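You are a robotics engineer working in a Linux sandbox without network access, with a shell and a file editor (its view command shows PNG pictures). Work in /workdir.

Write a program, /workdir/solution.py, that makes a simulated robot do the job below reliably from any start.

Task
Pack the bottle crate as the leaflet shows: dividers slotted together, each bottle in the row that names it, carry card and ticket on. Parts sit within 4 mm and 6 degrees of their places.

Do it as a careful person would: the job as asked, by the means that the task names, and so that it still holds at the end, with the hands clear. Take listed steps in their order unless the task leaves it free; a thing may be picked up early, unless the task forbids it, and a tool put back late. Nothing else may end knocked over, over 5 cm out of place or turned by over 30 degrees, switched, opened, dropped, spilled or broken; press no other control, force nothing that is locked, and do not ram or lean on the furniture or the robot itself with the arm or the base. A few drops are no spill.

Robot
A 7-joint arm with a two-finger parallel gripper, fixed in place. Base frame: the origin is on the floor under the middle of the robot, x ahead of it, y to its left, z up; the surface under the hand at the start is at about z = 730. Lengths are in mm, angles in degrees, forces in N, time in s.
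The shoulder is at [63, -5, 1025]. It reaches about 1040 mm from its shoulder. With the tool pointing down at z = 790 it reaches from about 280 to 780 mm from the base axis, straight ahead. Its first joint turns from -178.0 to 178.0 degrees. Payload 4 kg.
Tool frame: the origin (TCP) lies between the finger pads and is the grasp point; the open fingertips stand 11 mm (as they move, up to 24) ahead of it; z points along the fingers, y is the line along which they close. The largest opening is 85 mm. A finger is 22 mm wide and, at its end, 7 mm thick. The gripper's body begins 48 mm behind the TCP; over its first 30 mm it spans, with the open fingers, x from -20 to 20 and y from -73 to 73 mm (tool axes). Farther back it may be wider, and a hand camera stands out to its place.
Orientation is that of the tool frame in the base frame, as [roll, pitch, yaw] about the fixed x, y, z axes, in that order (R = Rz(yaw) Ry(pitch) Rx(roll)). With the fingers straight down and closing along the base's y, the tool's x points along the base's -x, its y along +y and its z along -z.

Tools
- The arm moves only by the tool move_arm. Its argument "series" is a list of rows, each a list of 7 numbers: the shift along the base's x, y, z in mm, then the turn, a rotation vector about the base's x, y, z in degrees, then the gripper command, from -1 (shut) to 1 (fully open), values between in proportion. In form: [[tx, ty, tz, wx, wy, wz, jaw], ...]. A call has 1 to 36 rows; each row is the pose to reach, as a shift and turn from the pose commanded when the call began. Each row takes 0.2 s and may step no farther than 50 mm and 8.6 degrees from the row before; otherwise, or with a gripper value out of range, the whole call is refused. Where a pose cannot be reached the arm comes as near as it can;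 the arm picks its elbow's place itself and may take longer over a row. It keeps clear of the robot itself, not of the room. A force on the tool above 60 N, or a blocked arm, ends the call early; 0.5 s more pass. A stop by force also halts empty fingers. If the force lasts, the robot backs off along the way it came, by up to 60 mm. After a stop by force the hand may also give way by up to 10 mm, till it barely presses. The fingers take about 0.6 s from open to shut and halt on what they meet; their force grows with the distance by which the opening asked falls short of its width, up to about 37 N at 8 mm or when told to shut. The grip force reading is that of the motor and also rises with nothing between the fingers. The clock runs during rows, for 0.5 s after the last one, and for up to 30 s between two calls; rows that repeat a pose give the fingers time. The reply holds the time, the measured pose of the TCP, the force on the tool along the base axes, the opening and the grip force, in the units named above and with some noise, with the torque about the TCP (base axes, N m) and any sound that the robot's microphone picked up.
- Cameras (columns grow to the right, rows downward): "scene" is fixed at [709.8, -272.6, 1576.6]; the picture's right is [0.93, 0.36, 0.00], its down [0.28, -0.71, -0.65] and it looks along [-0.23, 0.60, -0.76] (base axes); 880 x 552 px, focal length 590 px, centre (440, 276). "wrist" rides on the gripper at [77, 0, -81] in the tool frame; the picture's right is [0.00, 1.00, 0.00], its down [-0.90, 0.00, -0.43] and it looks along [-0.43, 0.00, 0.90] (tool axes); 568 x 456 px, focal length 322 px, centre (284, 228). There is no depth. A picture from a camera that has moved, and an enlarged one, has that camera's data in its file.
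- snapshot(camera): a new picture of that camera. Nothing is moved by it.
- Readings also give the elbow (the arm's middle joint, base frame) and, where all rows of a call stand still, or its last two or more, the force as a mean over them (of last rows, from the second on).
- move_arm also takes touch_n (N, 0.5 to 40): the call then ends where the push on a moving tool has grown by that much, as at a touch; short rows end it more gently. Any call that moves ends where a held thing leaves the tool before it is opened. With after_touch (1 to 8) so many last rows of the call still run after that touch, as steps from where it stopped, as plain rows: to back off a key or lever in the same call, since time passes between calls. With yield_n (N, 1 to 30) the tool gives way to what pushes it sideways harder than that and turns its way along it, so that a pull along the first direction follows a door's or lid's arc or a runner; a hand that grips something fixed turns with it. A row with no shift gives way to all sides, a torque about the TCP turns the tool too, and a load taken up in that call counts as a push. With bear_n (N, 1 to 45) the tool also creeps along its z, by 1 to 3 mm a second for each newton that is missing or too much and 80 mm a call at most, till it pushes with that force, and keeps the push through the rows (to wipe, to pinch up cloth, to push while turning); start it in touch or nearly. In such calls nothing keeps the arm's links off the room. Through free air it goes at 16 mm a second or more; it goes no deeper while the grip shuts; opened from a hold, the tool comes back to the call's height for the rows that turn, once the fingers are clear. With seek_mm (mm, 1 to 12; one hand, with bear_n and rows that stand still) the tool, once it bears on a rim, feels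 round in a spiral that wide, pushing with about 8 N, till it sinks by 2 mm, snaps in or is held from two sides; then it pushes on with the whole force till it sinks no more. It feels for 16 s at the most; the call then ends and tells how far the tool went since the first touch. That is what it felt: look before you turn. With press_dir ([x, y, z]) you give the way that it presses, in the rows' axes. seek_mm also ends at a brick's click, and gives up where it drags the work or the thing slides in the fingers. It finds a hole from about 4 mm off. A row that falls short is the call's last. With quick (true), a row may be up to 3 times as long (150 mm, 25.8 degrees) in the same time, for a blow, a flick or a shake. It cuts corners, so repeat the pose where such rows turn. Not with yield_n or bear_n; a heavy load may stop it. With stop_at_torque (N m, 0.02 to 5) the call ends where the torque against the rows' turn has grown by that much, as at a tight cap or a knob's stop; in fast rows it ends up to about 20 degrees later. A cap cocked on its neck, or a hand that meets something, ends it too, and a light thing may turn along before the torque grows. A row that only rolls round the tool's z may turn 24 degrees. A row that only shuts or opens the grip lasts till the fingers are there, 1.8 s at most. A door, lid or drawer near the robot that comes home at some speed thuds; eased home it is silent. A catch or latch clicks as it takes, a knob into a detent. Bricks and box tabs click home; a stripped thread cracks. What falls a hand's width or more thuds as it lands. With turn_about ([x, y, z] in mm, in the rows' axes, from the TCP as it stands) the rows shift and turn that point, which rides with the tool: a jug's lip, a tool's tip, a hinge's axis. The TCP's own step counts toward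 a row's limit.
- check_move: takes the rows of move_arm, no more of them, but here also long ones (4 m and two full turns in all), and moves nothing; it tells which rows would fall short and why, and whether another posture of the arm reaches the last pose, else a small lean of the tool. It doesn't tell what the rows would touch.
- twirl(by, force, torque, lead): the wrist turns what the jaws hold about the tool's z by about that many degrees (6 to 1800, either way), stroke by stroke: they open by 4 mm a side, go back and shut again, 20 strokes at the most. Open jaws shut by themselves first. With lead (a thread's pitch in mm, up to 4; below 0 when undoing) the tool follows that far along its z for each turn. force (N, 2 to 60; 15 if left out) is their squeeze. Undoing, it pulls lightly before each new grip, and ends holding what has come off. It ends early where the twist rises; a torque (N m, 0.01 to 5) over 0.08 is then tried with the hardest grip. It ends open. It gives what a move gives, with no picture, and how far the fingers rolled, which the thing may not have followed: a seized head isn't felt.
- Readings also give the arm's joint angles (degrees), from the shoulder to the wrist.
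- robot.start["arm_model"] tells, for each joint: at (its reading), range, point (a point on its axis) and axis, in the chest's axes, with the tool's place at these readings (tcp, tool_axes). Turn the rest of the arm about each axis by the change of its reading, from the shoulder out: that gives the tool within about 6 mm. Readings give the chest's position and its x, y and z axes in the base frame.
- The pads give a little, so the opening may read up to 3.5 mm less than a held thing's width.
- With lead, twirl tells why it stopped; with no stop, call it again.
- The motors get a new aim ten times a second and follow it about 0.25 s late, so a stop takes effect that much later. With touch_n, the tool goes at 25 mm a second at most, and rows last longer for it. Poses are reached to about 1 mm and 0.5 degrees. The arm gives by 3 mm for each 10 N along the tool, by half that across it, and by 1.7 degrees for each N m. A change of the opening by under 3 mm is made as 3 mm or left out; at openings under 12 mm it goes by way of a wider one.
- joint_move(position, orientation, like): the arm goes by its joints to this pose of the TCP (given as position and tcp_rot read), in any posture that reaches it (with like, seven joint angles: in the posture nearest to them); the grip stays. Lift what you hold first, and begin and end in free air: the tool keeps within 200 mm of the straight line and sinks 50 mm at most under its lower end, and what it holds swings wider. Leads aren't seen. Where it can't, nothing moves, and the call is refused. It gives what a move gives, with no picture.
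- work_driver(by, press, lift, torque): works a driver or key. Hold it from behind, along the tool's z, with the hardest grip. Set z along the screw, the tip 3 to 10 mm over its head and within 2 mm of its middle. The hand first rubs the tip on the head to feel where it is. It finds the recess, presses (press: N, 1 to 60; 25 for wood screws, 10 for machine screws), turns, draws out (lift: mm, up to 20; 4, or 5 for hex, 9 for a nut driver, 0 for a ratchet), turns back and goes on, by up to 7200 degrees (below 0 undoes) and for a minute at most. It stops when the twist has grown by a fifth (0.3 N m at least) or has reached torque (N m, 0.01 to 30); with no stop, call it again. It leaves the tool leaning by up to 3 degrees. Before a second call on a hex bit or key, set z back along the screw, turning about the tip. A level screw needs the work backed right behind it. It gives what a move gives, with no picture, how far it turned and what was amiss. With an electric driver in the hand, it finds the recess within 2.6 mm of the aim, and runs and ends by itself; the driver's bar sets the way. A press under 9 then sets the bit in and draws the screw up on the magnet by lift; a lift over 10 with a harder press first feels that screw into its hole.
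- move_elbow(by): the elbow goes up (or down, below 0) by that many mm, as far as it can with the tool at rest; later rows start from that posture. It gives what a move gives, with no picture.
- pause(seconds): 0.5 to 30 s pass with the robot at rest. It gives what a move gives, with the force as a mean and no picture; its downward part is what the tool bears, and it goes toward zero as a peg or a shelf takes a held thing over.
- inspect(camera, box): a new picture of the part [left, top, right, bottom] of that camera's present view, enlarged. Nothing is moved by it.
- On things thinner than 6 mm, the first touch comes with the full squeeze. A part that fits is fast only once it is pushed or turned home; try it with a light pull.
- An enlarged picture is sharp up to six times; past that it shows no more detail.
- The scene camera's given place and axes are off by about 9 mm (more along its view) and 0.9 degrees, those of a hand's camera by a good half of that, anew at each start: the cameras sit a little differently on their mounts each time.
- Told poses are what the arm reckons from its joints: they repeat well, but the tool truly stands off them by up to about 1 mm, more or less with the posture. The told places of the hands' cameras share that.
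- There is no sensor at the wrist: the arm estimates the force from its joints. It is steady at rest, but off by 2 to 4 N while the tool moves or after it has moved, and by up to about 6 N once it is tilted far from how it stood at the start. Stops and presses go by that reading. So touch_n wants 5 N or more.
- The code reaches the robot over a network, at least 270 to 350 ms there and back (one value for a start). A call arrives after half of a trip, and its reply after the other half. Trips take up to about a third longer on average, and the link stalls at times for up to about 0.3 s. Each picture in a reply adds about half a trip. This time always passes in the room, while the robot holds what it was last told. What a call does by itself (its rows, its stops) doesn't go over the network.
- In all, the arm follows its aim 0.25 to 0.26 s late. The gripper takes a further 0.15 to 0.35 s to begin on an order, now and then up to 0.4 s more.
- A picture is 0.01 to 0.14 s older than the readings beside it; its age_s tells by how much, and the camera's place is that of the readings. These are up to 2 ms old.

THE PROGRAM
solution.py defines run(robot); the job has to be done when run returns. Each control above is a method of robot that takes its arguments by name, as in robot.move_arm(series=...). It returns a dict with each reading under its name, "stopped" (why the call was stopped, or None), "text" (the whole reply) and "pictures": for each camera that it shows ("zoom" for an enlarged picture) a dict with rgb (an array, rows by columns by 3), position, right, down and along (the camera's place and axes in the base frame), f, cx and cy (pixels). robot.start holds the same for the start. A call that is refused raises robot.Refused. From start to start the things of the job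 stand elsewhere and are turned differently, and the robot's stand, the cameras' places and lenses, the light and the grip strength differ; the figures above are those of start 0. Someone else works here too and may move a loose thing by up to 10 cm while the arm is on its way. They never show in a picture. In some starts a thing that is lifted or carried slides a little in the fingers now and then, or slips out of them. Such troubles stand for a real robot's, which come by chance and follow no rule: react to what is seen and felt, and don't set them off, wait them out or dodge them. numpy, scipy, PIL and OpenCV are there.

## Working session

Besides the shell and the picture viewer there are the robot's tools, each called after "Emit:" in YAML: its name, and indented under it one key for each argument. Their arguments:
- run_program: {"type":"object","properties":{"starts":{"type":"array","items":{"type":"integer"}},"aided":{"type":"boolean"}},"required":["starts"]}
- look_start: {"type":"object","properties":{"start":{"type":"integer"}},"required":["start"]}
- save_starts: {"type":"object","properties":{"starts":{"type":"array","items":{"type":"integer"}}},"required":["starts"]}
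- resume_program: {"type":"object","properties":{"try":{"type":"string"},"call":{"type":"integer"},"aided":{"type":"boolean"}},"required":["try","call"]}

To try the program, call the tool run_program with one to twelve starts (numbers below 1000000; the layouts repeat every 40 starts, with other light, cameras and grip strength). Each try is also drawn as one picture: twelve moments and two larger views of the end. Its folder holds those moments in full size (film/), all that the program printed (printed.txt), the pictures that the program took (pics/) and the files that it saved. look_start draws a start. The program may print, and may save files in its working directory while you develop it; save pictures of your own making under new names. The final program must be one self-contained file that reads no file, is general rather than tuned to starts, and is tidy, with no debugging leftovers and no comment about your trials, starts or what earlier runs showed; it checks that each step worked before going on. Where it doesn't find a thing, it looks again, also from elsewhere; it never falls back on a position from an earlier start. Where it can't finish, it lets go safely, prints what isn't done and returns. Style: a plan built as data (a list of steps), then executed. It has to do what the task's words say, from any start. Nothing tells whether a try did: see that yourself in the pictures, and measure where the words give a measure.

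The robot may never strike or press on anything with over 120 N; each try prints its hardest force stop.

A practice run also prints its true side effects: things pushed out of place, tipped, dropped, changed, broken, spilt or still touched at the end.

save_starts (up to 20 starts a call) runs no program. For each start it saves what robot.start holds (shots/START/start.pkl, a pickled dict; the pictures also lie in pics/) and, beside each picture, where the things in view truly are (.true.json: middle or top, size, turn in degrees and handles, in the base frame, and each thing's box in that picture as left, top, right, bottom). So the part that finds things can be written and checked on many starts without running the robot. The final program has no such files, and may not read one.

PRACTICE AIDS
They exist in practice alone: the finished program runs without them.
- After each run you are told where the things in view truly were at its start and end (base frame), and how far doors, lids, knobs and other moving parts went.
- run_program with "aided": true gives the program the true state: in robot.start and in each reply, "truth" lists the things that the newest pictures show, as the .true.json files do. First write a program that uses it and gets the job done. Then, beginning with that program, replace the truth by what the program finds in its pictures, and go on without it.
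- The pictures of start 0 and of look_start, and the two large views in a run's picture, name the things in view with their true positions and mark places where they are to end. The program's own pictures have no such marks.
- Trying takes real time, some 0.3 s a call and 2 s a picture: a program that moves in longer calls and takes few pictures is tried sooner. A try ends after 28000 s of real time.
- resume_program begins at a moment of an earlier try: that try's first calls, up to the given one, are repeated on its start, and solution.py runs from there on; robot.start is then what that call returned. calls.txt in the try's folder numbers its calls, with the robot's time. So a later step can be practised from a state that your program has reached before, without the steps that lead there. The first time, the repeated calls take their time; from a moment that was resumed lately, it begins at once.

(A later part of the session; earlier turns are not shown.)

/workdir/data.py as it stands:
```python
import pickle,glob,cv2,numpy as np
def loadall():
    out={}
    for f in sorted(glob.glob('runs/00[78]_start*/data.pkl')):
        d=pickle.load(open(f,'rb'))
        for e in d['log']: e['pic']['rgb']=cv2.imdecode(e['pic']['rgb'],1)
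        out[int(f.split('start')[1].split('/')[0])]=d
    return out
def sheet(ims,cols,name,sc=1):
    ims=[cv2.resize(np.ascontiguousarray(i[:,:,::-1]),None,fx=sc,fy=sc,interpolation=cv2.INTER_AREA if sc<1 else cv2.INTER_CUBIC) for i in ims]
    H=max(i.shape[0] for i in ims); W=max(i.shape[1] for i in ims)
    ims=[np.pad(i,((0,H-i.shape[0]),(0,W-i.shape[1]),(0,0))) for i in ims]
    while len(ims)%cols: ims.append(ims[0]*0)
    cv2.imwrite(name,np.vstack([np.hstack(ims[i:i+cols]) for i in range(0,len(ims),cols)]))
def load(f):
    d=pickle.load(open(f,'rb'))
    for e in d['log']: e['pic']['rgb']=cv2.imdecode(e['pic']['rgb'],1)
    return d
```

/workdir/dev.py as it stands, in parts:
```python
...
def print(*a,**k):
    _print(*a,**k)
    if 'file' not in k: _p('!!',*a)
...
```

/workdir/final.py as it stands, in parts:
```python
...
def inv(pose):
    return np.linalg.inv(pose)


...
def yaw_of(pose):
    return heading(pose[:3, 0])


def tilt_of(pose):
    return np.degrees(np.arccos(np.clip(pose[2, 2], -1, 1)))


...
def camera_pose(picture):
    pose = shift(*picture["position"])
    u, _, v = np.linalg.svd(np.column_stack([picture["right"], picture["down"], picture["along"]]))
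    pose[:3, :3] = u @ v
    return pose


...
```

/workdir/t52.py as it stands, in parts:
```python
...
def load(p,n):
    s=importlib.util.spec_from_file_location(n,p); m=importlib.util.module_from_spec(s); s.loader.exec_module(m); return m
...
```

```bash
cd /workdir && for r in 051_start250 051_start248; do grep -n -B4 -A9 "left the tool; the" runs/$r/log.txt | grep -v "TEXT" | cut -c1-210; echo ======; done
```

```text
171-[260 613s] rose water lean 0 strain 0 joints [49. 35. -8. 87. -6. 56. 80.]
172-[262 618s]    take bottle sup 0.95 e 0.90 n 91 d [ 0.1 -0.1  0. ] [0. 0. 0.] 
173-[264 620s]    take bottle sup 0.95 e 0.97 n 91 d [ 0.1 -0.3  0. ] [0. 0. 0.] 
174-[265 624s]    feel short 0.3 [ 1.5  0.8 -1.8] 40.0
175:[268 629s]    stop: stopped in row 5: the held thing left the tool; the commanded pose is now the measured one [-0.3 -0.2  0.3] 0.0
176:[268 629s] !! rose water: stopped in row 5: the held thing left the tool; the commanded pose is now the measured one
177-[269 632s]    let go [ 46.  23.  24.  92. -10.  67.  10.]
178-[285 657s]    check_crate crate sup 0.00 e 0.00 n 0 d [0. 0. 0.] [ 0.  0. -0.] truth[-0.1 -0.3  0. ] yaw -0.3 tilt 0
179-[292 678s]    shown_in_place bottle sup 0.33 e 0.33 n 203 d [-3.3 -1.   0. ] [ 0.  0. -0.] 
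180-[292 678s] tints rose:-6/0.43 rose:-6/0.43 rose:-6/0.42
181-[292 678s] stock crate(333,511) rose (449,337) rose (506,393) rose (450,222) carry(134,800) ticke(53,586)
182-[292 678s] rose water lean 0 strain 0 joints [ 35.  47. -45.  56.  21.  86.  82.]
183-[295 697s]    take bottle sup 0.97 e 1.00 n 91 d [ 0.2 -0.3  0. ] [0. 0. 0.] 
184-[297 699s]    take bottle sup 0.98 e 1.00 n 91 d [0. 0. 0.] [0. 0. 0.] 
185-[298 702s]    feel short -0.1 [ 0.1 -1.2 -1. ] 40.0
--
229-[355 825s] ticket lean 5 strain 0 joints [ 74.  25.   4. 110.  47.  20. -69.]
230-[359 832s]    take ticket sup 0.85 e 0.85 n 110 d [ 0.6 -0.4  0. ] [0.  0.  0.6] truth[-0.2  0.   0. ] yaw 0.1 tilt 0
231-[361 835s]    take ticket sup 0.96 e 0.92 n 55 d [-0.2 -0.1  0. ] [ 0.  0. -0.] truth[-0.   0.1  0. ] yaw 0.2 tilt 0
232-[362 838s]    feel short -0.2 [ 0.2 -0.7 -0.6] 20.7
233:[364 842s]    stop: stopped in row 6: the held thing left the tool; the commanded pose is now the measured one [ 0.8 -0.4 -1. ] 0.0
234:[364 842s] !! ticket: stopped in row 6: the held thing left the tool; the commanded pose is now the measured one
235-[366 846s]    let go [ 66.  49. -49.  68.  33.  73.  24.]
236-[384 877s]    check_crate crate sup 0.85 e 0.78 n 156 d [-0.4  0.2  0. ] [ 0.   0.  -0.2] truth[ 0.6 -0.5  0. ] yaw -0.3 tilt 0
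237-[386 879s]    check_crate crate sup 0.85 e 0.88 n 155 d [ 0.  -0.1  0. ] [ 0.  0. -0.] truth[ 0.5 -0.4  0. ] yaw -0.3 tilt 0
238-[386 879s]    blue 0.0
239-[386 879s]    blue 0.0
240-[386 879s] tints 
241-[386 879s] stock crate(333,512) ticke(54,588)
242-[386 879s] ticket lean 10 strain 0 joints [ 30.  36. -62. 100.  35.  66.  29.]
243-[390 891s]    take ticket sup 0.65 e 0.44 n 110 d [ 0.3 -1.7  0. ] [0.  0.  1.6] truth[-0.4  1.8  0. ] yaw -0.6 tilt 5
======
7-[39 138s]    take long divider sup 0.87 e 0.85 n 164 d [-0.1 -0.   0. ] [ 0.   0.  -0.1] truth[-0.  -0.3  0. ] yaw -0.5 tilt 0
8-[39 138s]    rival 0.77
9-[41 140s]    take long divider sup 0.91 e 0.93 n 91 d [-1.1 -0.1  0. ] [0. 0. 0.] truth[ 1.1 -0.1  0. ] yaw -0.5 tilt 0
10-[42 144s]    feel short 0.1 [-0.6  2.5  0.6] 17.7
11:[45 149s]    stop: stopped in row 4: the held thing left the tool; the commanded pose is now the measured one [0.5 1.  0.5] 0.0
12:[45 149s] !! long divider: stopped in row 4: the held thing left the tool; the commanded pose is now the measured one
13-[46 152s]    let go [ 75.  52. -33.  60.  26.  74.  31.]
14-[62 173s]    check_crate crate sup 0.00 e 0.00 n 0 d [ 0. -0.  0.] [0. 0. 0.] truth[0.4 1.1 0. ] yaw 0.0 tilt 0
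15-[69 192s]    shown_in_place long divider sup 0.19 e 0.29 n 217 d [-0.  -0.8  0. ] [0. 0. 0.] 
16-[69 192s] tints date:51/0.67 oliv:105/0.50 rose:-14/0.27 oliv:105/0.51 oliv:105/0.53 rose:-12/0.37 vine:6/0.74 rose:-12/0.36 date:50/0.67 vine:7/0.71 vine:7/0.71 date:52/0.57
17-[75 228s] stock crate(322,433) date (625,202) olive(561,379) rose (452,149) olive(512,89) olive(565,263) rose (505,323) vineg(392,209) rose (448,266) date (569,146) vineg(682,259) vineg(508,206) date (621,31
18-[75 228s] long divider lean 0 strain 0 joints [ 61.  59. -74.  50.  47.  93.  61.]
19-[80 256s]    take long divider sup 0.94 e 0.95 n 177 d [0.2 0.2 0. ] [ 0.  0. -0.] truth[ 0.3 -0.2  0. ] yaw -0.5 tilt 0
20-[80 256s]    rival 0.84
21-[82 259s]    take long divider sup 0.97 e 1.00 n 98 d [-0.3  0.1  0. ] [ 0.  0. -0.] truth[ 0.5 -0.4  0. ] yaw -0.5 tilt 0
--
196-[312 748s] rose water lean 0 strain 0 joints [ 19.  47. -56.  85.  40.  69.  33.]
197-[314 752s]    take bottle sup 0.97 e 0.97 n 88 d [ 0.3 -0.3  0. ] [0. 0. 0.] 
198-[316 754s]    take bottle sup 0.97 e 0.97 n 88 d [0.1 0.2 0. ] [0. 0. 0.] 
199-[317 757s]    feel short -0.1 [ 0.3 -0.2  0.5] 40.1
200:[319 761s]    stop: stopped in row 6: the held thing left the tool; the commanded pose is now the measured one [0.  1.9 0.5] 0.0
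201:[319 761s] !! rose water: stopped in row 6: the held thing left the tool; the commanded pose is now the measured one
202-[321 764s]    let go [  8.  37. -41.  93.  27.  60. -13.]
203-[337 790s]    check_crate crate sup 0.00 e 0.00 n 0 d [0. 0. 0.] [ 0.  0. -0.] truth[0.5 1.  0. ] yaw -0.0 tilt 0
204-[344 811s]    shown_in_place bottle sup 0.31 e 0.44 n 209 d [-4.9  0.2  0. ] [0. 0. 0.] 
205-[344 811s] tints rose:-15/0.21 rose:-12/0.36
206-[344 811s] stock crate(321,433) rose (448,267) rose (505,323) carry(167,707) ticke(90,493)
207-[344 811s] rose water lean 0 strain 0 joints [ 14.  58. -90.  75.  50.  92.  57.]
208-[346 830s]    take bottle sup 0.97 e 0.97 n 88 d [0.5 0.1 0. ] [0. 0. 0.] 
209-[348 832s]    take bottle sup 0.98 e 1.00 n 88 d [ 0.2 -0.2  0. ] [0. 0. 0.] 
210-[349 835s]    feel short -0.1 [0.1 2.5 0.5] 40.1
======
```

Emit:
run_program:
  starts: [323,329,333,337,324,326,327,331]
  aided: true

```text
start 323: the program ran to its end; ended at 851 s after 381 calls; force stops 0; side effects: none; picture: runs/052_start323/film.png
truly, at the start (base frame, mm): bottle crate middle [399.0, 315.0, 780.0], turned -52.0 degrees; short divider middle [4.0, 457.0, 767.0], turned -44.0 degrees; short divider middle [28.0, 481.0, 767.0], turned -44.0 degrees; short divider middle [51.0, 506.0, 767.0], turned -44.0 degrees; long divider middle [107.0, 499.0, 767.0], turned -44.0 degrees; long divider middle [131.0, 524.0, 767.0], turned -44.0 degrees; carry card middle [204.0, 600.0, 765.0], turned -44.0 degrees; round ticket middle [128.0, 384.0, 756.0], turned -44.0 degrees; small olive oil bottle middle [636.0, 120.0, 792.0], turned -146.0 degrees; small olive oil bottle middle [583.0, -53.0, 792.0], turned 29.0 degrees; small olive oil bottle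 middle [633.0, 237.0, 792.0], turned -72.0 degrees; small vinegar bottle middle [580.0, 64.0, 792.0], turned 103.0 degrees; small vinegar bottle middle [463.0, 67.0, 792.0], turned -45.0 degrees; small vinegar bottle middle [753.0, 117.0, 792.0], turned 2.0 degrees; small date syrup bottle middle [640.0, 4.0, 792.0], turned 140.0 degrees; small date syrup bottle middle [697.0, 60.0, 792.0], turned -109.0 degrees
truly, at the end (base frame, mm): bottle crate middle [399.0, 315.0, 780.0], turned -52.0 degrees; short divider middle [403.0, 318.0, 769.0], turned -142.0 degrees; short divider middle [372.0, 358.0, 769.0], turned -142.0 degrees; short divider middle [433.0, 279.0, 769.0], turned -142.0 degrees; long divider middle [422.0, 334.0, 769.0], turned -52.0 degrees; long divider middle [383.0, 303.0, 769.0], turned -52.0 degrees; carry card middle [402.0, 318.0, 861.0], turned -52.0 degrees; round ticket middle [335.0, 265.0, 756.0], turned -52.0 degrees; small olive oil bottle middle [357.0, 377.0, 794.0], turned -33.0 degrees; small olive oil bottle middle [397.0, 408.0, 794.0], turned 157.0 degrees; small olive oil bottle middle [317.0, 346.0, 794.0], turned 26.0 degrees; small vinegar bottle middle [387.0, 338.0, 794.0], turned -144.0 degrees; small vinegar bottle middle [428.0, 368.0, 794.0], turned 68.0 degrees; small vinegar bottle middle [349.0, 306.0, 794.0], turned 115.0 degrees; small date syrup bottle middle [459.0, 330.0, 794.0], turned -107.0 degrees; small date syrup bottle middle [419.0, 299.0, 794.0], turned 4.0 degrees
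looking round: too few pictures agree on where the crate is
The crate is packed.

start 329: the program ran to its end; ended at 790 s after 360 calls; force stops 0; side effects: none; picture: runs/052_start329/film.png
truly, at the start (base frame, mm): bottle crate middle [381.0, 371.0, 780.0], turned -24.0 degrees; short divider middle [30.0, 502.0, 767.0], turned -44.0 degrees; short divider middle [54.0, 526.0, 767.0], turned -44.0 degrees; short divider middle [78.0, 551.0, 767.0], turned -44.0 degrees; long divider middle [134.0, 544.0, 767.0], turned -44.0 degrees; long divider middle [157.0, 568.0, 767.0], turned -44.0 degrees; carry card middle [231.0, 644.0, 765.0], turned -44.0 degrees; round ticket middle [155.0, 429.0, 756.0], turned -44.0 degrees; small olive oil bottle middle [636.0, 191.0, 792.0], turned -146.0 degrees; small olive oil bottle middle [583.0, 18.0, 792.0], turned 29.0 degrees; small olive oil bottle middle [633.0, 308.0, 792.0], turned -72.0 degrees; small vinegar bottle middle [580.0, 135.0, 792.0], turned 103.0 degrees; small vinegar bottle middle [463.0, 138.0, 792.0], turned -45.0 degrees; small vinegar bottle middle [753.0, 188.0, 792.0], turned 2.0 degrees; small date syrup bottle middle [640.0, 75.0, 792.0], turned 140.0 degrees; small date syrup bottle middle [696.0, 131.0, 792.0], turned -109.0 degrees
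truly, at the end (base frame, mm): bottle crate middle [382.0, 372.0, 780.0], turned -24.0 degrees; short divider middle [383.0, 376.0, 769.0], turned -114.0 degrees; short divider middle [338.0, 397.0, 769.0], turned -114.0 degrees; short divider middle [428.0, 356.0, 769.0], turned -114.0 degrees; long divider middle [393.0, 399.0, 769.0], turned -24.0 degrees; long divider middle [373.0, 354.0, 769.0], turned -24.0 degrees; carry card middle [383.0, 376.0, 861.0], turned -24.0 degrees; round ticket middle [348.0, 297.0, 756.0], turned -24.0 degrees; small olive oil bottle middle [315.0, 408.0, 794.0], turned -170.0 degrees; small olive oil bottle middle [335.0, 452.0, 794.0], turned 5.0 degrees; small olive oil bottle middle [294.0, 361.0, 794.0], turned -96.0 degrees; small vinegar bottle middle [359.0, 387.0, 794.0], turned 79.0 degrees; small vinegar bottle middle [380.0, 432.0, 794.0], turned -69.0 degrees; small vinegar bottle middle [340.0, 341.0, 794.0], turned -22.0 degrees; small date syrup bottle middle [426.0, 412.0, 794.0], turned 116.0 degrees; small date syrup bottle middle [406.0, 367.0, 794.0], turned -133.0 degrees
The crate is packed.

start 333: the program ran to its end; ended at 814 s after 357 calls; force stops 0; side effects: none; picture: runs/052_start333/film.png
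truly, at the start (base frame, mm): bottle crate middle [343.0, 345.0, 780.0], turned -32.0 degrees; short divider middle [2.0, 483.0, 767.0], turned -45.0 degrees; short divider middle [26.0, 507.0, 767.0], turned -45.0 degrees; short divider middle [50.0, 531.0, 767.0], turned -45.0 degrees; long divider middle [106.0, 523.0, 767.0], turned -45.0 degrees; long divider middle [130.0, 547.0, 767.0], turned -45.0 degrees; carry card middle [205.0, 622.0, 765.0], turned -45.0 degrees; round ticket middle [125.0, 408.0, 756.0], turned -45.0 degrees; small olive oil bottle middle [601.0, 156.0, 792.0], turned -146.0 degrees; small olive oil bottle middle [548.0, -18.0, 792.0], turned 29.0 degrees; small olive oil bottle middle [598.0, 272.0, 792.0], turned -72.0 degrees; small vinegar bottle middle [544.0, 99.0, 792.0], turned 103.0 degrees; small vinegar bottle middle [428.0, 103.0, 792.0], turned -45.0 degrees; small vinegar bottle middle [718.0, 152.0, 792.0], turned 2.0 degrees; small date syrup bottle middle [605.0, 39.0, 792.0], turned 140.0 degrees; small date syrup bottle middle [661.0, 95.0, 792.0], turned -109.0 degrees
truly, at the end (base frame, mm): bottle crate middle [342.0, 345.0, 780.0], turned -32.0 degrees; short divider middle [343.0, 348.0, 769.0], turned -122.0 degrees; short divider middle [301.0, 375.0, 769.0], turned -122.0 degrees; short divider middle [385.0, 321.0, 769.0], turned -122.0 degrees; long divider middle [357.0, 370.0, 769.0], turned -32.0 degrees; long divider middle [330.0, 327.0, 769.0], turned -32.0 degrees; carry card middle [344.0, 349.0, 861.0], turned -32.0 degrees; round ticket middle [298.0, 276.0, 756.0], turned 148.0 degrees; small olive oil bottle middle [280.0, 389.0, 794.0], turned -28.0 degrees; small olive oil bottle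 middle [307.0, 432.0, 794.0], turned 177.0 degrees; small olive oil bottle middle [253.0, 347.0, 794.0], turned 46.0 degrees; small vinegar bottle middle [322.0, 361.0, 794.0], turned 71.0 degrees; small vinegar bottle middle [349.0, 404.0, 794.0], turned -77.0 degrees; small vinegar bottle middle [296.0, 319.0, 794.0], turned -31.0 degrees; small date syrup bottle middle [365.0, 335.0, 794.0], turned -141.0 degrees; small date syrup bottle middle [339.0, 293.0, 794.0], turned -67.0 degrees
The crate is packed.

start 337: the program ran to its end; ended at 849 s after 369 calls; force stops 0; side effects: none; picture: runs/052_start337/film.png
truly, at the start (base frame, mm): bottle crate middle [456.0, 120.0, 780.0], turned -82.0 degrees; short divider middle [277.0, 470.0, 767.0], turned -89.0 degrees; short divider middle [311.0, 471.0, 767.0], turned -89.0 degrees; short divider middle [345.0, 472.0, 767.0], turned -89.0 degrees; long divider middle [380.0, 428.0, 767.0], turned -89.0 degrees; long divider middle [414.0, 429.0, 767.0], turned -89.0 degrees; carry card middle [520.0, 431.0, 765.0], turned -89.0 degrees; round ticket middle [314.0, 331.0, 756.0], turned -89.0 degrees; small olive oil bottle middle [485.0, -165.0, 792.0], turned 169.0 degrees; small olive oil bottle middle [325.0, -250.0, 792.0], turned -16.0 degrees; small olive oil bottle middle [565.0, -80.0, 792.0], turned -117.0 degrees; small vinegar bottle middle [405.0, -165.0, 792.0], turned 58.0 degrees; small vinegar bottle middle [325.0, -80.0, 792.0], turned -90.0 degrees; small vinegar bottle middle [565.0, -250.0, 792.0], turned -43.0 degrees; small date syrup bottle middle [405.0, -250.0, 792.0], turned 95.0 degrees; small date syrup bottle middle [485.0, -250.0, 792.0], turned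 -154.0 degrees
truly, at the end (base frame, mm): bottle crate middle [455.0, 120.0, 780.0], turned -82.0 degrees; short divider middle [459.0, 122.0, 769.0], turned -172.0 degrees; short divider middle [451.0, 171.0, 769.0], turned -172.0 degrees; short divider middle [466.0, 73.0, 769.0], turned -172.0 degrees; long divider middle [484.0, 125.0, 769.0], turned -82.0 degrees; long divider middle [434.0, 118.0, 769.0], turned -82.0 degrees; carry card middle [459.0, 122.0, 861.0], turned -82.0 degrees; round ticket middle [375.0, 109.0, 756.0], turned -82.0 degrees; small olive oil bottle middle [449.0, 196.0, 794.0], turned -93.0 degrees; small olive oil bottle middle [498.0, 203.0, 794.0], turned 82.0 degrees; small olive oil bottle middle [399.0, 189.0, 794.0], turned -19.0 degrees; small vinegar bottle middle [456.0, 146.0, 794.0], turned 156.0 degrees; small vinegar bottle middle [505.0, 153.0, 794.0], turned 8.0 degrees; small vinegar bottle middle [406.0, 140.0, 794.0], turned 56.0 degrees; small date syrup bottle middle [464.0, 97.0, 794.0], turned -56.0 degrees; small date syrup bottle middle [414.0, 90.0, 794.0], turned 18.0 degrees
The crate is packed.

start 324: the program ran to its end; ended at 805 s after 359 calls; force stops 0; side effects: none; picture: runs/052_start324/film.png
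truly, at the start (base frame, mm): bottle crate middle [449.0, 7.0, 780.0], turned -87.0 degrees; short divider middle [275.0, 400.0, 767.0], turned -90.0 degrees; short divider middle [309.0, 401.0, 767.0], turned -90.0 degrees; short divider middle [343.0, 401.0, 767.0], turned -90.0 degrees; long divider middle [378.0, 356.0, 767.0], turned -90.0 degrees; long divider middle [412.0, 356.0, 767.0], turned -90.0 degrees; carry card middle [518.0, 357.0, 765.0], turned -90.0 degrees; round ticket middle [310.0, 261.0, 756.0], turned -90.0 degrees; small olive oil bottle middle [485.0, -265.0, 792.0], turned 169.0 degrees; small olive oil bottle middle [325.0, -350.0, 792.0], turned -16.0 degrees; small olive oil bottle middle [565.0, -180.0, 792.0], turned -117.0 degrees; small vinegar bottle middle [405.0, -265.0, 792.0], turned 58.0 degrees; small vinegar bottle middle [325.0, -180.0, 792.0], turned -90.0 degrees; small vinegar bottle middle [565.0, -350.0, 792.0], turned -43.0 degrees; small date syrup bottle middle [405.0, -350.0, 792.0], turned 95.0 degrees; small date syrup bottle middle [485.0, -350.0, 792.0], turned -154.0 degrees
truly, at the end (base frame, mm): bottle crate middle [449.0, 7.0, 780.0], turned -87.0 degrees; short divider middle [454.0, 7.0, 769.0], turned -177.0 degrees; short divider middle [451.0, 57.0, 769.0], turned -177.0 degrees; short divider middle [456.0, -43.0, 769.0], turned -177.0 degrees; long divider middle [478.0, 8.0, 769.0], turned -87.0 degrees; long divider middle [429.0, 6.0, 769.0], turned -87.0 degrees; carry card middle [454.0, 7.0, 861.0], turned -87.0 degrees; round ticket middle [368.0, 3.0, 756.0], turned -87.0 degrees; small olive oil bottle middle [450.0, 81.0, 794.0], turned -99.0 degrees; small olive oil bottle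 middle [500.0, 84.0, 794.0], turned 77.0 degrees; small olive oil bottle middle [402.0, 79.0, 794.0], turned -24.0 degrees; small vinegar bottle middle [453.0, 32.0, 794.0], turned 150.0 degrees; small vinegar bottle middle [503.0, 35.0, 794.0], turned 3.0 degrees; small vinegar bottle middle [403.0, 29.0, 794.0], turned 50.0 degrees; small date syrup bottle middle [455.0, -18.0, 794.0], turned -121.0 degrees; small date syrup bottle middle [405.0, -19.0, 794.0], turned -63.0 degrees
The crate is packed.

start 326: the program ran to its end; ended at 866 s after 393 calls; force stops 0; side effects: none; picture: runs/052_start326/film.png
truly, at the start (base frame, mm): bottle crate middle [456.0, 325.0, 780.0], turned -40.0 degrees; short divider middle [82.0, 466.0, 767.0], turned -46.0 degrees; short divider middle [106.0, 490.0, 767.0], turned -46.0 degrees; short divider middle [131.0, 513.0, 767.0], turned -46.0 degrees; long divider middle [187.0, 504.0, 767.0], turned -46.0 degrees; long divider middle [211.0, 528.0, 767.0], turned -46.0 degrees; carry card middle [288.0, 601.0, 765.0], turned -46.0 degrees; round ticket middle [203.0, 389.0, 756.0], turned -46.0 degrees; small olive oil bottle middle [672.0, 156.0, 792.0], turned -146.0 degrees; small olive oil bottle middle [619.0, -17.0, 792.0], turned 29.0 degrees; small olive oil bottle middle [668.0, 273.0, 792.0], turned -72.0 degrees; small vinegar bottle middle [615.0, 99.0, 792.0], turned 103.0 degrees; small vinegar bottle middle [498.0, 103.0, 792.0], turned -45.0 degrees; small vinegar bottle middle [788.0, 152.0, 792.0], turned 2.0 degrees; small date syrup bottle middle [675.0, 39.0, 792.0], turned 140.0 degrees; small date syrup bottle middle [732.0, 96.0, 792.0], turned -109.0 degrees
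truly, at the end (base frame, mm): bottle crate middle [456.0, 326.0, 780.0], turned -40.0 degrees; short divider middle [459.0, 329.0, 769.0], turned -131.0 degrees; short divider middle [421.0, 361.0, 769.0], turned -131.0 degrees; short divider middle [497.0, 297.0, 769.0], turned -131.0 degrees; long divider middle [475.0, 348.0, 769.0], turned -40.0 degrees; long divider middle [443.0, 310.0, 769.0], turned -40.0 degrees; carry card middle [460.0, 329.0, 861.0], turned -40.0 degrees; round ticket middle [403.0, 265.0, 756.0], turned -40.0 degrees; small olive oil bottle middle [403.0, 376.0, 794.0], turned 174.0 degrees; small olive oil bottle middle [436.0, 415.0, 794.0], turned 78.0 degrees; small olive oil bottle middle [371.0, 340.0, 794.0], turned -113.0 degrees; small vinegar bottle middle [440.0, 345.0, 794.0], turned -135.0 degrees; small vinegar bottle middle [472.0, 383.0, 794.0], turned -85.0 degrees; small vinegar bottle middle [408.0, 308.0, 794.0], turned -38.0 degrees; small date syrup bottle middle [510.0, 351.0, 794.0], turned 100.0 degrees; small date syrup bottle middle [478.0, 313.0, 794.0], turned -149.0 degrees
vinegar: stopped in row 6: the held thing left the tool; the commanded pose is now the measured one
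The crate is packed.

start 327: the program ran to its end; ended at 830 s after 362 calls; force stops 0; side effects: none; picture: runs/052_start327/film.png
truly, at the start (base frame, mm): bottle crate middle [429.0, 176.0, 780.0], turned -90.0 degrees; short divider middle [283.0, 511.0, 767.0], turned -90.0 degrees; short divider middle [317.0, 510.0, 767.0], turned -90.0 degrees; short divider middle [351.0, 510.0, 767.0], turned -90.0 degrees; long divider middle [385.0, 465.0, 767.0], turned -90.0 degrees; long divider middle [419.0, 465.0, 767.0], turned -90.0 degrees; carry card middle [525.0, 464.0, 765.0], turned -90.0 degrees; round ticket middle [316.0, 370.0, 756.0], turned -90.0 degrees; small olive oil bottle middle [485.0, -165.0, 792.0], turned 169.0 degrees; small olive oil bottle middle [325.0, -250.0, 792.0], turned -16.0 degrees; small olive oil bottle middle [565.0, -80.0, 792.0], turned -117.0 degrees; small vinegar bottle middle [405.0, -165.0, 792.0], turned 58.0 degrees; small vinegar bottle middle [325.0, -80.0, 792.0], turned -90.0 degrees; small vinegar bottle middle [565.0, -250.0, 792.0], turned -43.0 degrees; small date syrup bottle middle [405.0, -250.0, 792.0], turned 95.0 degrees; small date syrup bottle middle [485.0, -250.0, 792.0], turned -154.0 degrees
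truly, at the end (base frame, mm): bottle crate middle [428.0, 176.0, 780.0], turned -90.0 degrees; short divider middle [432.0, 175.0, 769.0], turned 180.0 degrees; short divider middle [433.0, 226.0, 769.0], turned 180.0 degrees; short divider middle [431.0, 125.0, 769.0], turned 180.0 degrees; long divider middle [407.0, 176.0, 769.0], turned -90.0 degrees; carry card middle [433.0, 176.0, 861.0], turned -90.0 degrees; round ticket middle [347.0, 176.0, 756.0], turned -90.0 degrees; small olive oil bottle middle [432.0, 251.0, 794.0], turned -101.0 degrees; small olive oil bottle middle [481.0, 250.0, 794.0], turned 74.0 degrees; small olive oil bottle middle [382.0, 250.0, 794.0], turned -28.0 degrees; small vinegar bottle middle [431.0, 200.0, 794.0], turned 148.0 degrees; small vinegar bottle middle [482.0, 199.0, 794.0], turned 0.0 degrees; small vinegar bottle middle [382.0, 200.0, 794.0], turned 47.0 degrees; small date syrup bottle middle [482.0, 151.0, 794.0], turned -175.0 degrees; small date syrup bottle middle [432.0, 149.0, 794.0], turned -64.0 degrees; small date syrup bottle middle [382.0, 151.0, 794.0], turned 10.0 degrees
The crate is packed.

start 331: the program ran to its end; ended at 939 s after 421 calls; force stops 0; side effects: none; picture: runs/052_start331/film.png
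truly, at the start (base frame, mm): bottle crate middle [340.0, 506.0, 780.0], turned -47.0 degrees; short divider middle [-2.0, 606.0, 767.0], turned -40.0 degrees; short divider middle [20.0, 632.0, 767.0], turned -40.0 degrees; short divider middle [42.0, 658.0, 767.0], turned -40.0 degrees; long divider middle [98.0, 655.0, 767.0], turned -40.0 degrees; long divider middle [120.0, 681.0, 767.0], turned -40.0 degrees; carry card middle [188.0, 762.0, 765.0], turned -40.0 degrees; round ticket middle [127.0, 542.0, 756.0], turned -40.0 degrees; small olive oil bottle middle [601.0, 297.0, 792.0], turned -146.0 degrees; small olive oil bottle middle [548.0, 124.0, 792.0], turned 29.0 degrees; small olive oil bottle middle [597.0, 414.0, 792.0], turned -72.0 degrees; small vinegar bottle middle [544.0, 241.0, 792.0], turned 103.0 degrees; small vinegar bottle middle [428.0, 244.0, 792.0], turned -45.0 degrees; small vinegar bottle middle [718.0, 294.0, 792.0], turned 2.0 degrees; small date syrup bottle middle [605.0, 181.0, 792.0], turned 140.0 degrees; small date syrup bottle middle [661.0, 237.0, 792.0], turned -109.0 degrees
truly, at the end (base frame, mm): bottle crate middle [340.0, 506.0, 780.0], turned -47.0 degrees; short divider middle [343.0, 509.0, 769.0], turned -137.0 degrees; short divider middle [308.0, 545.0, 769.0], turned -137.0 degrees; short divider middle [377.0, 473.0, 769.0], turned -137.0 degrees; long divider middle [361.0, 527.0, 769.0], turned -47.0 degrees; long divider middle [324.0, 492.0, 769.0], turned -47.0 degrees; carry card middle [343.0, 509.0, 861.0], turned -47.0 degrees; round ticket middle [281.0, 451.0, 756.0], turned -47.0 degrees; small olive oil bottle middle [292.0, 563.0, 794.0], turned -42.0 degrees; small olive oil bottle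 middle [327.0, 597.0, 794.0], turned 147.0 degrees; small olive oil bottle middle [255.0, 529.0, 794.0], turned 17.0 degrees; small vinegar bottle middle [326.0, 527.0, 794.0], turned -153.0 degrees; small vinegar bottle middle [362.0, 561.0, 794.0], turned 43.0 degrees; small vinegar bottle middle [289.0, 493.0, 794.0], turned 105.0 degrees; small date syrup bottle middle [359.0, 490.0, 794.0], turned -6.0 degrees; small date syrup bottle middle [323.0, 456.0, 794.0], turned 54.0 degrees
looking round: the arm fell short of a pose
looking round: the arm fell short of a pose
The crate is packed.
```

```bash
cd /workdir && python ev.py 052 | cut -c1-170; head -24 runs/052_start331/log.txt | cut -c1-520; echo; head -8 runs/052_start323/log.txt | cut -c1-300; grep "ticket lean" runs/052*/log.txt
```

```text
052_start323 15 worst b20:0.1,2.1,0 b10:1.1,1.1,0 b21:-0.1,1.5,0 b12:1.3,0.7,0 tilt 0 yaw 0.0 rows True card [[-0.5, -0.2]]
052_start324 15 worst b02:0.6,2.4,0 b01:1.2,0.5,0 b12:0.6,0.8,0 b10:-0.1,1.0,0 tilt 0 yaw 0.0 rows True card [[0.3, 0.6]]
052_start326 15 worst b00:2.5,0.9,0 b01:2.3,-0.2,0 b02:0.9,1.7,0 ticket:-1.4,0.7,0 tilt 0 yaw 1.0 rows True card [[-0.3, 0.6], [1.1, 0.5]]
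052_start327 15 worst b10:2.0,-0.4,0 b21:2.0,-0.4,0 S+1:1.0,-1.4,0 b00:1.0,-1.4,0 tilt 0 yaw 0.0 rows True card [[0.0, 0.6]]
052_start329 15 worst b11:-2.1,-0.1,-0 S+1:-1.5,-0.3,-0 b01:-0.9,1.2,-0 b21:-1.0,0.8,-0 tilt 0 yaw 0.0 rows True card [[-0.7, -0.3]]
052_start331 15 worst b00:-0.4,-1.8,0 b21:-0.3,-1.4,0 S-1:-0.3,-1.2,0 b20:0.0,-1.2,0 tilt 3 yaw 0.0 rows True card [[0.6, -0.8], [-0.1, -0.2]]
052_start333 15 worst S+1:-0.8,-2.0,0 b02:-1.5,0.1,0 S+0:-0.7,-1.3,0 b11:-0.4,-1.4,0 tilt 0 yaw 0.0 rows True card [[-0.4, 0.1]]
052_start337 15 worst b20:-2.2,-0.0,0 S+1:-1.9,-0.0,0 S-1:-1.1,-1.3,0 b21:-1.0,1.3,0 tilt 0 yaw 0.0 rows True card [[-1.4, -0.2]]
[26 48s] calib 1 [ 4.4 14.6  2.4] [1.99, -0.08, 0.29] truth[-4.5 -0.2  0. ] yaw 0.4 tilt 0
[26 48s] calib 1 [-0.6 23.7  5.3] [3.32, 0.41, -1.62] truth[ 0.6 -1.3  0. ] yaw -1.6 tilt 0
[29 58s] tints ?:37/0.57 vine:23/0.63 date:46/0.83 rose:15/0.46
[30 62s]    TEXT 0.08] width: 85.1 grasp_force: 0.1 joint angles: [58.3, 73.2, -35.8, 1.3, 35.7, 105.6, 75.5] elbow: [277.0, 338.1, 1149.8] out of reach, approached as far as the arm can: row 9 (row 9: joint 4 at its end (1 is at the shoulder); short by 13.0 mm and 0.0 degrees) joints allow a turn about the tool's z of: [250.0, -100.0] chest position: [0.0, -0.0, 1024.8] chest axes: [[1.0, 0.0, 0.0], [0.0, 1.0, 0.0], [0.0, 0.0, 1.0]]
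[33 74s]    TEXT .07] width: 85.1 grasp_force: 0.0 joint angles: [54.8, 69.3, -12.1, 2.3, 11.7, 108.0, 64.7] elbow: [291.0, 317.9, 1174.0] out of reach, approached as far as the arm can: row 11 (row 11: joint 4 at its end (1 is at the shoulder); short by 5.0 mm and 1.0 degrees) joints allow a turn about the tool's z of: [240.0, -110.0] chest position: [0.0, -0.0, 1024.8] chest axes: [[1.0, 0.0, 0.0], [0.0, 1.0, 0.0], [0.0, 0.0, 1.0]]
[33 74s] !! looking round: the arm fell short of a pose
[59 123s] calib 1 [7.2 7.2 1.3] [1.33, -0.73, 0.05] truth[-5.5 -3.6  0. ] yaw 0.4 tilt 0
[59 123s] calib 1 [-2.4 23.8  4.9] [3.32, 0.68, -1.53] truth[ 0.9 -1.   0. ] yaw -1.5 tilt 0
[62 133s] tints ?:37/0.57 vine:14/0.69 date:46/0.84 rose:7/0.42
[63 138s]    TEXT 0.13] width: 85.1 grasp_force: 0.1 joint angles: [58.3, 73.4, -44.2, 1.3, 44.0, 105.6, 75.1] elbow: [277.0, 337.9, 1150.0] out of reach, approached as far as the arm can: row 9 (row 9: joint 4 at its end (1 is at the shoulder); short by 13.0 mm and 0.0 degrees) joints allow a turn about the tool's z of: [250.0, -100.0] chest position: [0.0, -0.0, 1024.8] chest axes: [[1.0, 0.0, 0.0], [0.0, 1.0, 0.0], [0.0, 0.0, 1.0]]
[66 149s]    TEXT .08] width: 85.1 grasp_force: 0.0 joint angles: [54.8, 69.3, -10.7, 2.1, 10.6, 108.3, 63.9] elbow: [290.9, 317.9, 1175.0] out of reach, approached as far as the arm can: row 11 (row 11: joint 4 at its end (1 is at the shoulder); short by 8.0 mm and 1.0 degrees) joints allow a turn about the tool's z of: [240.0, -110.0] chest position: [0.0, -0.0, 1024.8] chest axes: [[1.0, 0.0, 0.0], [0.0, 1.0, 0.0], [0.0, 0.0, 1.0]]
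[66 149s] !! looking round: the arm fell short of a pose
[92 199s] calib 1 [5.6 7.5 8.7] [1.51, -0.21, -0.5] truth[-1.8 -1.5  0. ] yaw -0.4 tilt 0
[92 199s] calib 1 [ 2.9 -1.9 11.6] [0.17, 0.16, -0.53] truth[-1.2 -0.4  0. ] yaw -0.4 tilt 0
[95 210s] tints oliv:105/0.56 vine:7/0.77 date:46/0.85 rose:-10/0.38
[95 210s] tints oliv:106/0.60 rose:-10/0.41 vine:5/0.77 rose:-11/0.43 oliv:105/0.59 rose:-9/0.44 date:42/0.86 date:43/0.87 oliv:104/0.60 date:42/0.86 vine:5/0.80 vine:5/0.81
[101 253s] stock crate(342,510) olive(597,414) rose (484,301) vineg(428,244) rose (541,358) olive(548,124) rose (488,184) date (605,181) date (657,355) olive(601,298) date (661,238) vineg(718,295) vineg(544,241) carry(187,763) long (98,655) long (119,681) short(19,632) short(-3,606) short(41,658) ticke(126,542)
[101 253s] long divider lean 0 strain 0 joints [ 72.  59. -55.  34.  36.  96.  71.]
[105 288s]    take long divider sup 0.95 e 0.96 n 197 d [-0.1 -0.   0. ] [ 0.   0.  -0.1] truth[-0.5  0.   0. ] yaw 0.1 tilt 0
[105 288s]    rival 0.87
[107 290s]    take long divider sup 1.00 e 1.00 n 98 d [-0.8 -0.1  0. ] [ 0.   0.  -0.1] truth[0.2 0.1 0. ] yaw 0.2 tilt 0
[108 293s]    feel short -0.4 [ 1.7 -0.6  0.5] 18.4
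[111 299s]    picked [ 75.  60. -44.  39.  37.  90.  39.] 2.9
[113 302s]    check_crate crate sup 0.95 e 0.95 n 394 d [-0.1  0.1  0. ] [ 0.  0. -0.] truth[1.3 0.3 0. ] yaw -0.4 tilt 0

[26 48s] calib 1 [-11.2  10.6   1.3] [0.54, 1.0, 0.7] truth[ 1.6 -0.9  0. ] yaw 0.8 tilt 0
[26 48s] !! looking round: too few pictures agree on where the crate is
[52 104s] calib 1 [ 1.4  0.1 10.8] [-0.12, -0.37, -0.51] truth[-0.1  0.5  0. ] yaw -0.0 tilt 0
[52 104s] calib 2 [ 1.6  0.3 10.8] [-0.09, -0.42, -0.54] truth[-0.1  0.5  0. ] yaw -0.0 tilt 0
[55 116s] tints oliv:102/0.58 vine:7/0.73 date:49/0.83 rose:-10/0.36
[55 116s] tints oliv:109/0.56 rose:-14/0.37 rose:-13/0.39 rose:-15/0.37 vine:5/0.73 oliv:109/0.52 oliv:109/0.52 vine:5/0.78 date:45/0.83 date:46/0.85 vine:5/0.73 date:46/0.85
[61 160s] stock crate(403,318) olive(633,237) rose (523,7) rose (520,124) rose (577,180) vineg(463,67) olive(584,-53) olive(637,120) vineg(580,64) date (693,176) date (696,60) vineg(753,117) date (640,4) carry(205,600) long (108,500) long (131,524) short(28,482) short(52,506) short(5,458) ticke(129,
[61 160s] long divider lean 0 strain 0 joints [ 46.  44. -69.  79.  32.  78.  59.]
runs/052_start323/log.txt:[342 782s] ticket lean 10 strain 0 joints [ 31.  29. -18.  91.  10.  61. -14.]
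runs/052_start324/log.txt:[319 728s] ticket lean 30 strain 0 joints [-10.  20. -15. 106.   6.  55.  -4.]
runs/052_start326/log.txt:[354 798s] ticket lean 10 strain 0 joints [ 28.  35. -20.  81.  12.  66.   0.]
runs/052_start327/log.txt:[317 748s] ticket lean 10 strain 0 joints [ 40.  21.  20. 104.  -9.  57. -17.]
runs/052_start329/log.txt:[321 720s] ticket lean 0 strain 0 joints [ 24.  33. -38.  91.  22.  59.  -2.]
runs/052_start331/log.txt:[382 872s] ticket lean 5 strain 0 joints [ 68.  28.   3.  98.  16.  31. -34.]
runs/052_start333/log.txt:[317 739s] ticket lean 10 strain 0 joints [ 22.  33. -45.  94.  26.  64. -16.]
runs/052_start337/log.txt:[326 764s] ticket lean 25 strain 1 joints [ 16.  22.  -2. 102.   1.  56. -10.]
```

```bash
cd /workdir && sed -n 1,90p runs/052_start331/calls.txt | tr '\n' ';' | sed 's/ s move_arm/m/g; s/ s snapshot/S/g'; python - <<'E'
import pickle,numpy as np
import final as M
np.set_printoptions(suppress=True,linewidth=200)
for r in ('052_start331','052_start323'):
    d=pickle.load(open(f'runs/{r}/data.pkl','rb'))
    print(r,d['start']['position'],d['start']['joint angles'],d['start']['chest position'])
    for e in d['log'][:42 if '331' in r else 26]:
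        T=M.camera_pose(e['pic'])@M.inv(d['mount'])
        print(e['call'],e['tag'][6:],T[:3,3].round(),round(M.yaw_of(T)),round(180-M.tilt_of(T)),end=' | ')
    print()
E
```

```text
1 3.1m;2 7.1m;3 7.4S;4 9.9m;5 10.2S;6 12.6m;7 12.9S;8 15.3m;9 15.6S;10 18.1m;11 18.4S;12 20.8m;13 21.0S;14 23.5m;15 23.8S;16 32.1m;17 34.7m;18 35.0S;19 38.1m;20 38.4S;21 41.6m;22 41.9S;23 45.1m;24 45.4S;25 48.5m;26 48.8S;27 58.2m;28 58.5S;29 58.9 s inspect;30 62.5m;31 66.0m;32 70.8 s joint_move;33 74.3m;34 76.9m;35 80.1m;36 80.4S;37 82.9m;38 83.2S;39 85.7m;40 86.0S;41 88.3m;42 88.7S;43 91.2m;44 91.5S;45 94.0m;46 94.3S;47 96.8m;48 97.1S;49 105.3m;50 108.7m;51 109.0S;52 112.1m;53 112.4S;54 116.3m;55 116.7S;56 119.8m;57 120.1S;58 123.3m;59 123.6S;60 133.3m;61 133.6S;62 134.0 s inspect;63 137.6m;64 141.1m;65 145.5 s joint_move;66 148.9m;67 151.6m;68 155.3m;69 155.6S;70 158.7m;71 159.0S;72 161.4m;73 161.7S;74 164.1m;75 164.3S;76 166.7m;77 167.0S;78 169.5m;79 169.8S;80 172.3m;81 172.7S;82 181.0m;83 184.4m;84 184.7S;85 188.6m;86 188.9S;87 192.1m;88 192.4S;89 195.5m;90 195.8S;052_start331 [468.8, 275.1, 1039.2] [23.4, 27.0, -17.0, 73.8, 7.7, 80.3, 140.0] [0.0, -0.0, 1024.8]
3 survey [  13.  538. 1120.] -175 15 | 5 survey [ 245.  507. 1120.] 160 15 | 7 survey [ 442.  382. 1120.] 135 15 | 9 survey [ 568.  184. 1120.] 110 15 | 11 survey [ 598.  -47. 1120.] 85 15 | 13 survey [ 528. -270. 1121.] 60 15 | 15 survey [ 370. -442. 1120.] 35 15 | 18 look_about [338. 534. 995.] -70 10 | 20 look_about [316. 506. 996.] -5 10 | 22 look_about [333. 474. 995.] 60 10 | 24 look_about [370. 475. 995.] 125 10 | 26 look_about [384. 509. 995.] -170 10 | 28 read_labels [219. 385. 930.] 135 0 | 29 read_labels [219. 385. 930.] 135 0 | 36 survey [  13.  538. 1119.] -175 15 | 38 survey [ 245.  508. 1120.] 160 15 | 40 survey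 [ 442.  382. 1120.] 135 15 | 42 survey [ 568.  185. 1120.] 110 15 | 44 survey [ 598.  -47. 1120.] 85 15 | 46 survey [ 527. -270. 1120.] 60 15 | 48 survey [ 370. -442. 1120.] 35 15 | 51 look_about [331. 536. 995.] -69 10 | 53 look_about [309. 507. 996.] -4 10 | 55 look_about [325. 475. 995.] 61 10 | 57 look_about [362. 476. 994.] 126 10 | 59 look_about [375. 511. 995.] -169 10 | 61 read_labels [219. 385. 930.] 134 0 | 62 read_labels [219. 385. 930.] 134 0 | 69 survey [  14.  537. 1120.] -175 15 | 71 survey [ 244.  508. 1120.] 160 15 | 73 survey [ 441.  382. 1120.] 135 15 | 75 survey [ 567.  185. 1120.] 110 15 | 77 survey [ 598.  -47. 1120.] 85 15 | 79 survey [ 528. -270. 1120.] 60 15 | 81 survey [ 370. -442. 1120.] 35 15 | 84 look_about [330. 536. 996.] -69 10 | 86 look_about [308. 507. 994.] -4 10 | 88 look_about [326. 474. 995.] 61 10 | 90 look_about [362. 476. 995.] 126 10 | 92 look_about [375. 511. 995.] -169 10 | 94 read_labels [215. 389. 930.] 133 0 | 95 read_labels [215. 390. 930.] 133 0 | 
052_start323 [407.3, 295.0, 1031.2] [32.7, 21.6, -11.0, 82.8, 4.2, 76.0, 136.0] [0.0, 0.0, 1024.8]
3 survey [  13.  538. 1120.] -175 15 | 5 survey [ 245.  507. 1121.] 160 15 | 7 survey [ 442.  382. 1120.] 135 15 | 9 survey [ 567.  185. 1120.] 110 15 | 11 survey [ 598.  -46. 1120.] 85 15 | 13 survey [ 528. -269. 1120.] 60 15 | 15 survey [ 370. -441. 1120.] 35 15 | 18 look_about [399. 356. 995.] -87 10 | 20 look_about [371. 335. 995.] -22 10 | 22 look_about [377. 300. 995.] 43 10 | 24 look_about [411. 290. 995.] 108 10 | 26 look_about [435. 318. 995.] 174 10 | 29 survey [  13.  538. 1120.] -175 15 | 31 survey [ 245.  507. 1120.] 160 15 | 33 survey [ 441.  382. 1120.] 135 15 | 35 survey [ 568.  185. 1120.] 110 15 | 37 survey [ 597.  -46. 1120.] 85 15 | 39 survey [ 528. -269. 1119.]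 60 15 | 41 survey [ 370. -442. 1120.] 35 15 | 44 look_about [400. 356. 995.] -86 10 | 46 look_about [370. 336. 995.] -22 10 | 48 look_about [376. 299. 995.] 43 10 | 50 look_about [412. 290. 995.] 109 10 | 52 look_about [435. 318. 995.] 173 10 | 54 read_labels [265. 210. 930.] 128 0 | 55 read_labels [265. 210. 930.] 128 0 | 
```

```bash
cd /workdir && cat lib.py | head -40; grep -h "calib 2" runs/0[2345]*/log.txt | sed 's/.*calib 2 //; s/truth.*//' | tr -d '[],' | python -c "
import sys,numpy as np
a=np.array([[float(x) for x in l.split()] for l in sys.stdin]); np.set_printoptions(suppress=True,precision=2)
print(len(a),'mean',a.mean(0),'std',a.std(0),'min',a.min(0),'max',a.max(0))"; grep -c "calib 1" runs/0[2345]*/log.txt | grep -v ":1$" | grep -v ":0$"; du -sh runs; df -h . | tail -1
```

```text
import glob
for f in sorted(glob.glob('/workdir/src/[a-y]_*.py')): exec(compile(open(f).read(),f,'exec'))
from data import *
import time
np.set_printoptions(suppress=True,linewidth=200,precision=2)
def truthpose(t):
    p=standing(t['centre'][0],t['centre'][1],t['foot_top_z'][0],t['yaw'])
    if 'crate' in t['name']: p=p@shift(y=4.4)
    if 'card' in t['name']: p=p@turn(z=90)
    return p
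def err(p,q,per=180):
    d=inv(q)@p; return np.r_[d[:3,3],wrap(yaw_of(d),per)]
def draw(view,things,others=(),sc=1):
    im=cv2.resize(view.rgb,None,fx=sc,fy=sc,interpolation=cv2.INTER_CUBIC)
    for shape,pose in things:
        for e in gather([view],shape,pose,others,2):
            m=e.nearest(np.zeros(e.count),e.blur(.25))[1]
            for u,k in zip(e.pixels,m): cv2.circle(im,tuple(int(x) for x in ((u+.5)*sc-.5)*16),14,(0,255,0) if k>.2 else (255,0,255),-1,cv2.LINE_AA,4)
    return im
def mkviews(d):
    e=d['log'][0]; lens=Lens(inv(e['pose'])@camera_pose(e['pic']))
    V={}
    for e in d['log']: V.setdefault(e['tag'],[]).append(View(e['pic'],lens,e['width']))
    return lens,V
def run_views(name):
    d=load(f'runs/{name}/data.pkl'); lens=Lens(d['mount']); lens.error=d['error']
    for e in d['log']: e['view']=View(e['pic'],lens,e['width'])
    return d
def things_of(T):
    SH={'long':LONG,'short':SHORT,'card':CARD,'ticket':TICKET,'small':BOTTLE,'crate':CRATE}
    return [Thing([SH[k] for k in SH if k in t['name']][0],truthpose(t),t['name']) for t in T]
81 mean [-0.35  0.21  0.04  0.03  0.09  0.01] std [3.   2.72 5.88 0.32 0.35 0.34] min [ -7.    -5.9  -13.6   -0.79  -0.61  -0.8 ] max [ 6.    7.1  13.5   0.72  0.97  0.95]
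runs/043_start161/log.txt:2
runs/044_start200/log.txt:2
runs/052_start323/log.txt:2
runs/052_start331/log.txt:6
12G	runs
/dev/vda        252G   14G   68G  17% /
```

```bash
cd /workdir && head -4 runs/043_start161/log.txt runs/044_start200/log.txt | cut -c1-200; cat data.py; cat > mkcal.py <<'E'
import glob,pickle,numpy as np
out=[]
for f in sorted(glob.glob('runs/0[345]*/data.pkl')):
    if int(f[5:8])<35: continue
    d=pickle.load(open(f,'rb'))
    if d['start']['t']>0 or not d['truth'] or d.get('crate') is None: continue
    n=[i for i,e in enumerate(d['log']) if 'read_labels' in e['tag']][0]
    L=d['log'][:n]
    sv=[e for e in L if e['tag'].endswith('survey')][:7]; la=[]
    for e in L[7:]:
        if not e['tag'].endswith('look_about'): break
        la.append(e)
    out.append(dict(name=f.split('/')[1],log=[dict(pic=e['pic'],width=e['width']) for e in sv+la],mount=d['mount'],error=d['error'],truth=d['truth']))
    print(out[-1]['name'],len(sv),len(la),end='; ')
import os; os.makedirs('cal',exist_ok=True)
for o in out: pickle.dump(o,open(f'cal/{o["name"]}.pkl','wb'))
E
python mkcal.py; du -sh cal
```

```text
==> runs/043_start161/log.txt <==
[27 49s] calib 1 [-0.3  5.2 13.7] [-0.19, 0.18, 1.07] truth[7.1 2.9 0. ] yaw 1.3 tilt 0
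[27 49s] calib 1 [-1.6 -3.5 12.3] [-0.29, 0.47, 0.21] truth[0.1 0.6 0. ] yaw 0.4 tilt 0
[30 58s] tints oliv:91/0.61 vine:10/0.77 date:41/0.88 rose:1/0.47
[30 58s] tints rose:-11/0.25 rose:-11/0.24 oliv:100/0.54 vine:7/0.74 rose:-10/0.26 oliv:100/0.57 date:50/0.60 vine:7/0.76 date:50/0.58 oliv:100/0.54 date:50/0.58 vine:7/0.71

==> runs/044_start200/log.txt <==
[27 46s] calib 1 [  0.9 -19.2 -10.6] [-1.93, -0.86, -0.52] truth[0.3 0.5 0. ] yaw -0.2 tilt 0
[27 46s] calib 1 [ -1.9  -2.6 -21.6] [-0.21, -0.53, -0.01] truth[ 0.4 -0.1  0. ] yaw 0.5 tilt 0
[30 55s] tints oliv:107/0.51 vine:5/0.72 date:53/0.69 rose:-19/0.33
[30 55s] tints oliv:103/0.53 rose:-12/0.37 vine:5/0.75 rose:-13/0.37 rose:-12/0.39 vine:5/0.75 oliv:104/0.55 date:46/0.82 oliv:102/0.52 date:46/0.80 vine:6/0.73 date:46/0.82
import pickle,glob,cv2,numpy as np
def loadall():
    out={}
    for f in sorted(glob.glob('runs/00[78]_start*/data.pkl')):
        d=pickle.load(open(f,'rb'))
        for e in d['log']: e['pic']['rgb']=cv2.imdecode(e['pic']['rgb'],1)
        out[int(f.split('start')[1].split('/')[0])]=d
    return out
def sheet(ims,cols,name,sc=1):
    ims=[cv2.resize(np.ascontiguousarray(i[:,:,::-1]),None,fx=sc,fy=sc,interpolation=cv2.INTER_AREA if sc<1 else cv2.INTER_CUBIC) for i in ims]
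    H=max(i.shape[0] for i in ims); W=max(i.shape[1] for i in ims)
    ims=[np.pad(i,((0,H-i.shape[0]),(0,W-i.shape[1]),(0,0))) for i in ims]
    while len(ims)%cols: ims.append(ims[0]*0)
    cv2.imwrite(name,np.vstack([np.hstack(ims[i:i+cols]) for i in range(0,len(ims),cols)]))
def load(f):
    d=pickle.load(open(f,'rb'))
    for e in d['log']: e['pic']['rgb']=cv2.imdecode(e['pic']['rgb'],1)
    return d
035_start120 7 5; 035_start123 7 5; 035_start125 7 5; 035_start127 7 5; 035_start129 7 5; 035_start131 7 5; 035_start133 7 5; 035_start135 7 5; 035_start137 7 5; 035_start138 7 5; 035_start139 7 5; 035_start82 7 5; 038_start160 7 5; 038_start162 7 5; 038_start164 7 5; 038_start166 7 5; 038_start168 7 5; 038_start170 7 5; 038_start172 7 5; 038_start174 7 5; 038_start176 7 5; 038_start177 7 5; 038_start179 7 5; 043_start125 7 5; 043_start160 7 5; 043_start161 7 5; 043_start162 7 5; 043_start174 7 5; 043_start203 7 5; 043_start207 7 5; 043_start82 7 5; 044_start200 7 5; 044_start202 7 5; 044_start204 7 5; 044_start206 7 5; 044_start212 7 5; 044_start213 7 5; 044_start214 7 5; 044_start215 7 5; 044_start216 7 5; 044_start217 7 5; 044_start218 7 5; 044_start243 7 5; 045_start218 7 5; 051_start240 7 5; 051_start241 7 5; 051_start242 7 5; 051_start245 7 5; 051_start248 7 5; 051_start249 7 5; 051_start250 7 5; 051_start254 7 5; 051_start255 7 5; 051_start256 7 5; 051_start257 7 5; 051_start283 7 5; 052_start323 7 5; 052_start324 7 5; 052_start326 7 5; 052_start327 7 5; 052_start329 7 5; 052_start331 7 5; 052_start333 7 5; 052_start337 7 5; 292M	cal
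```

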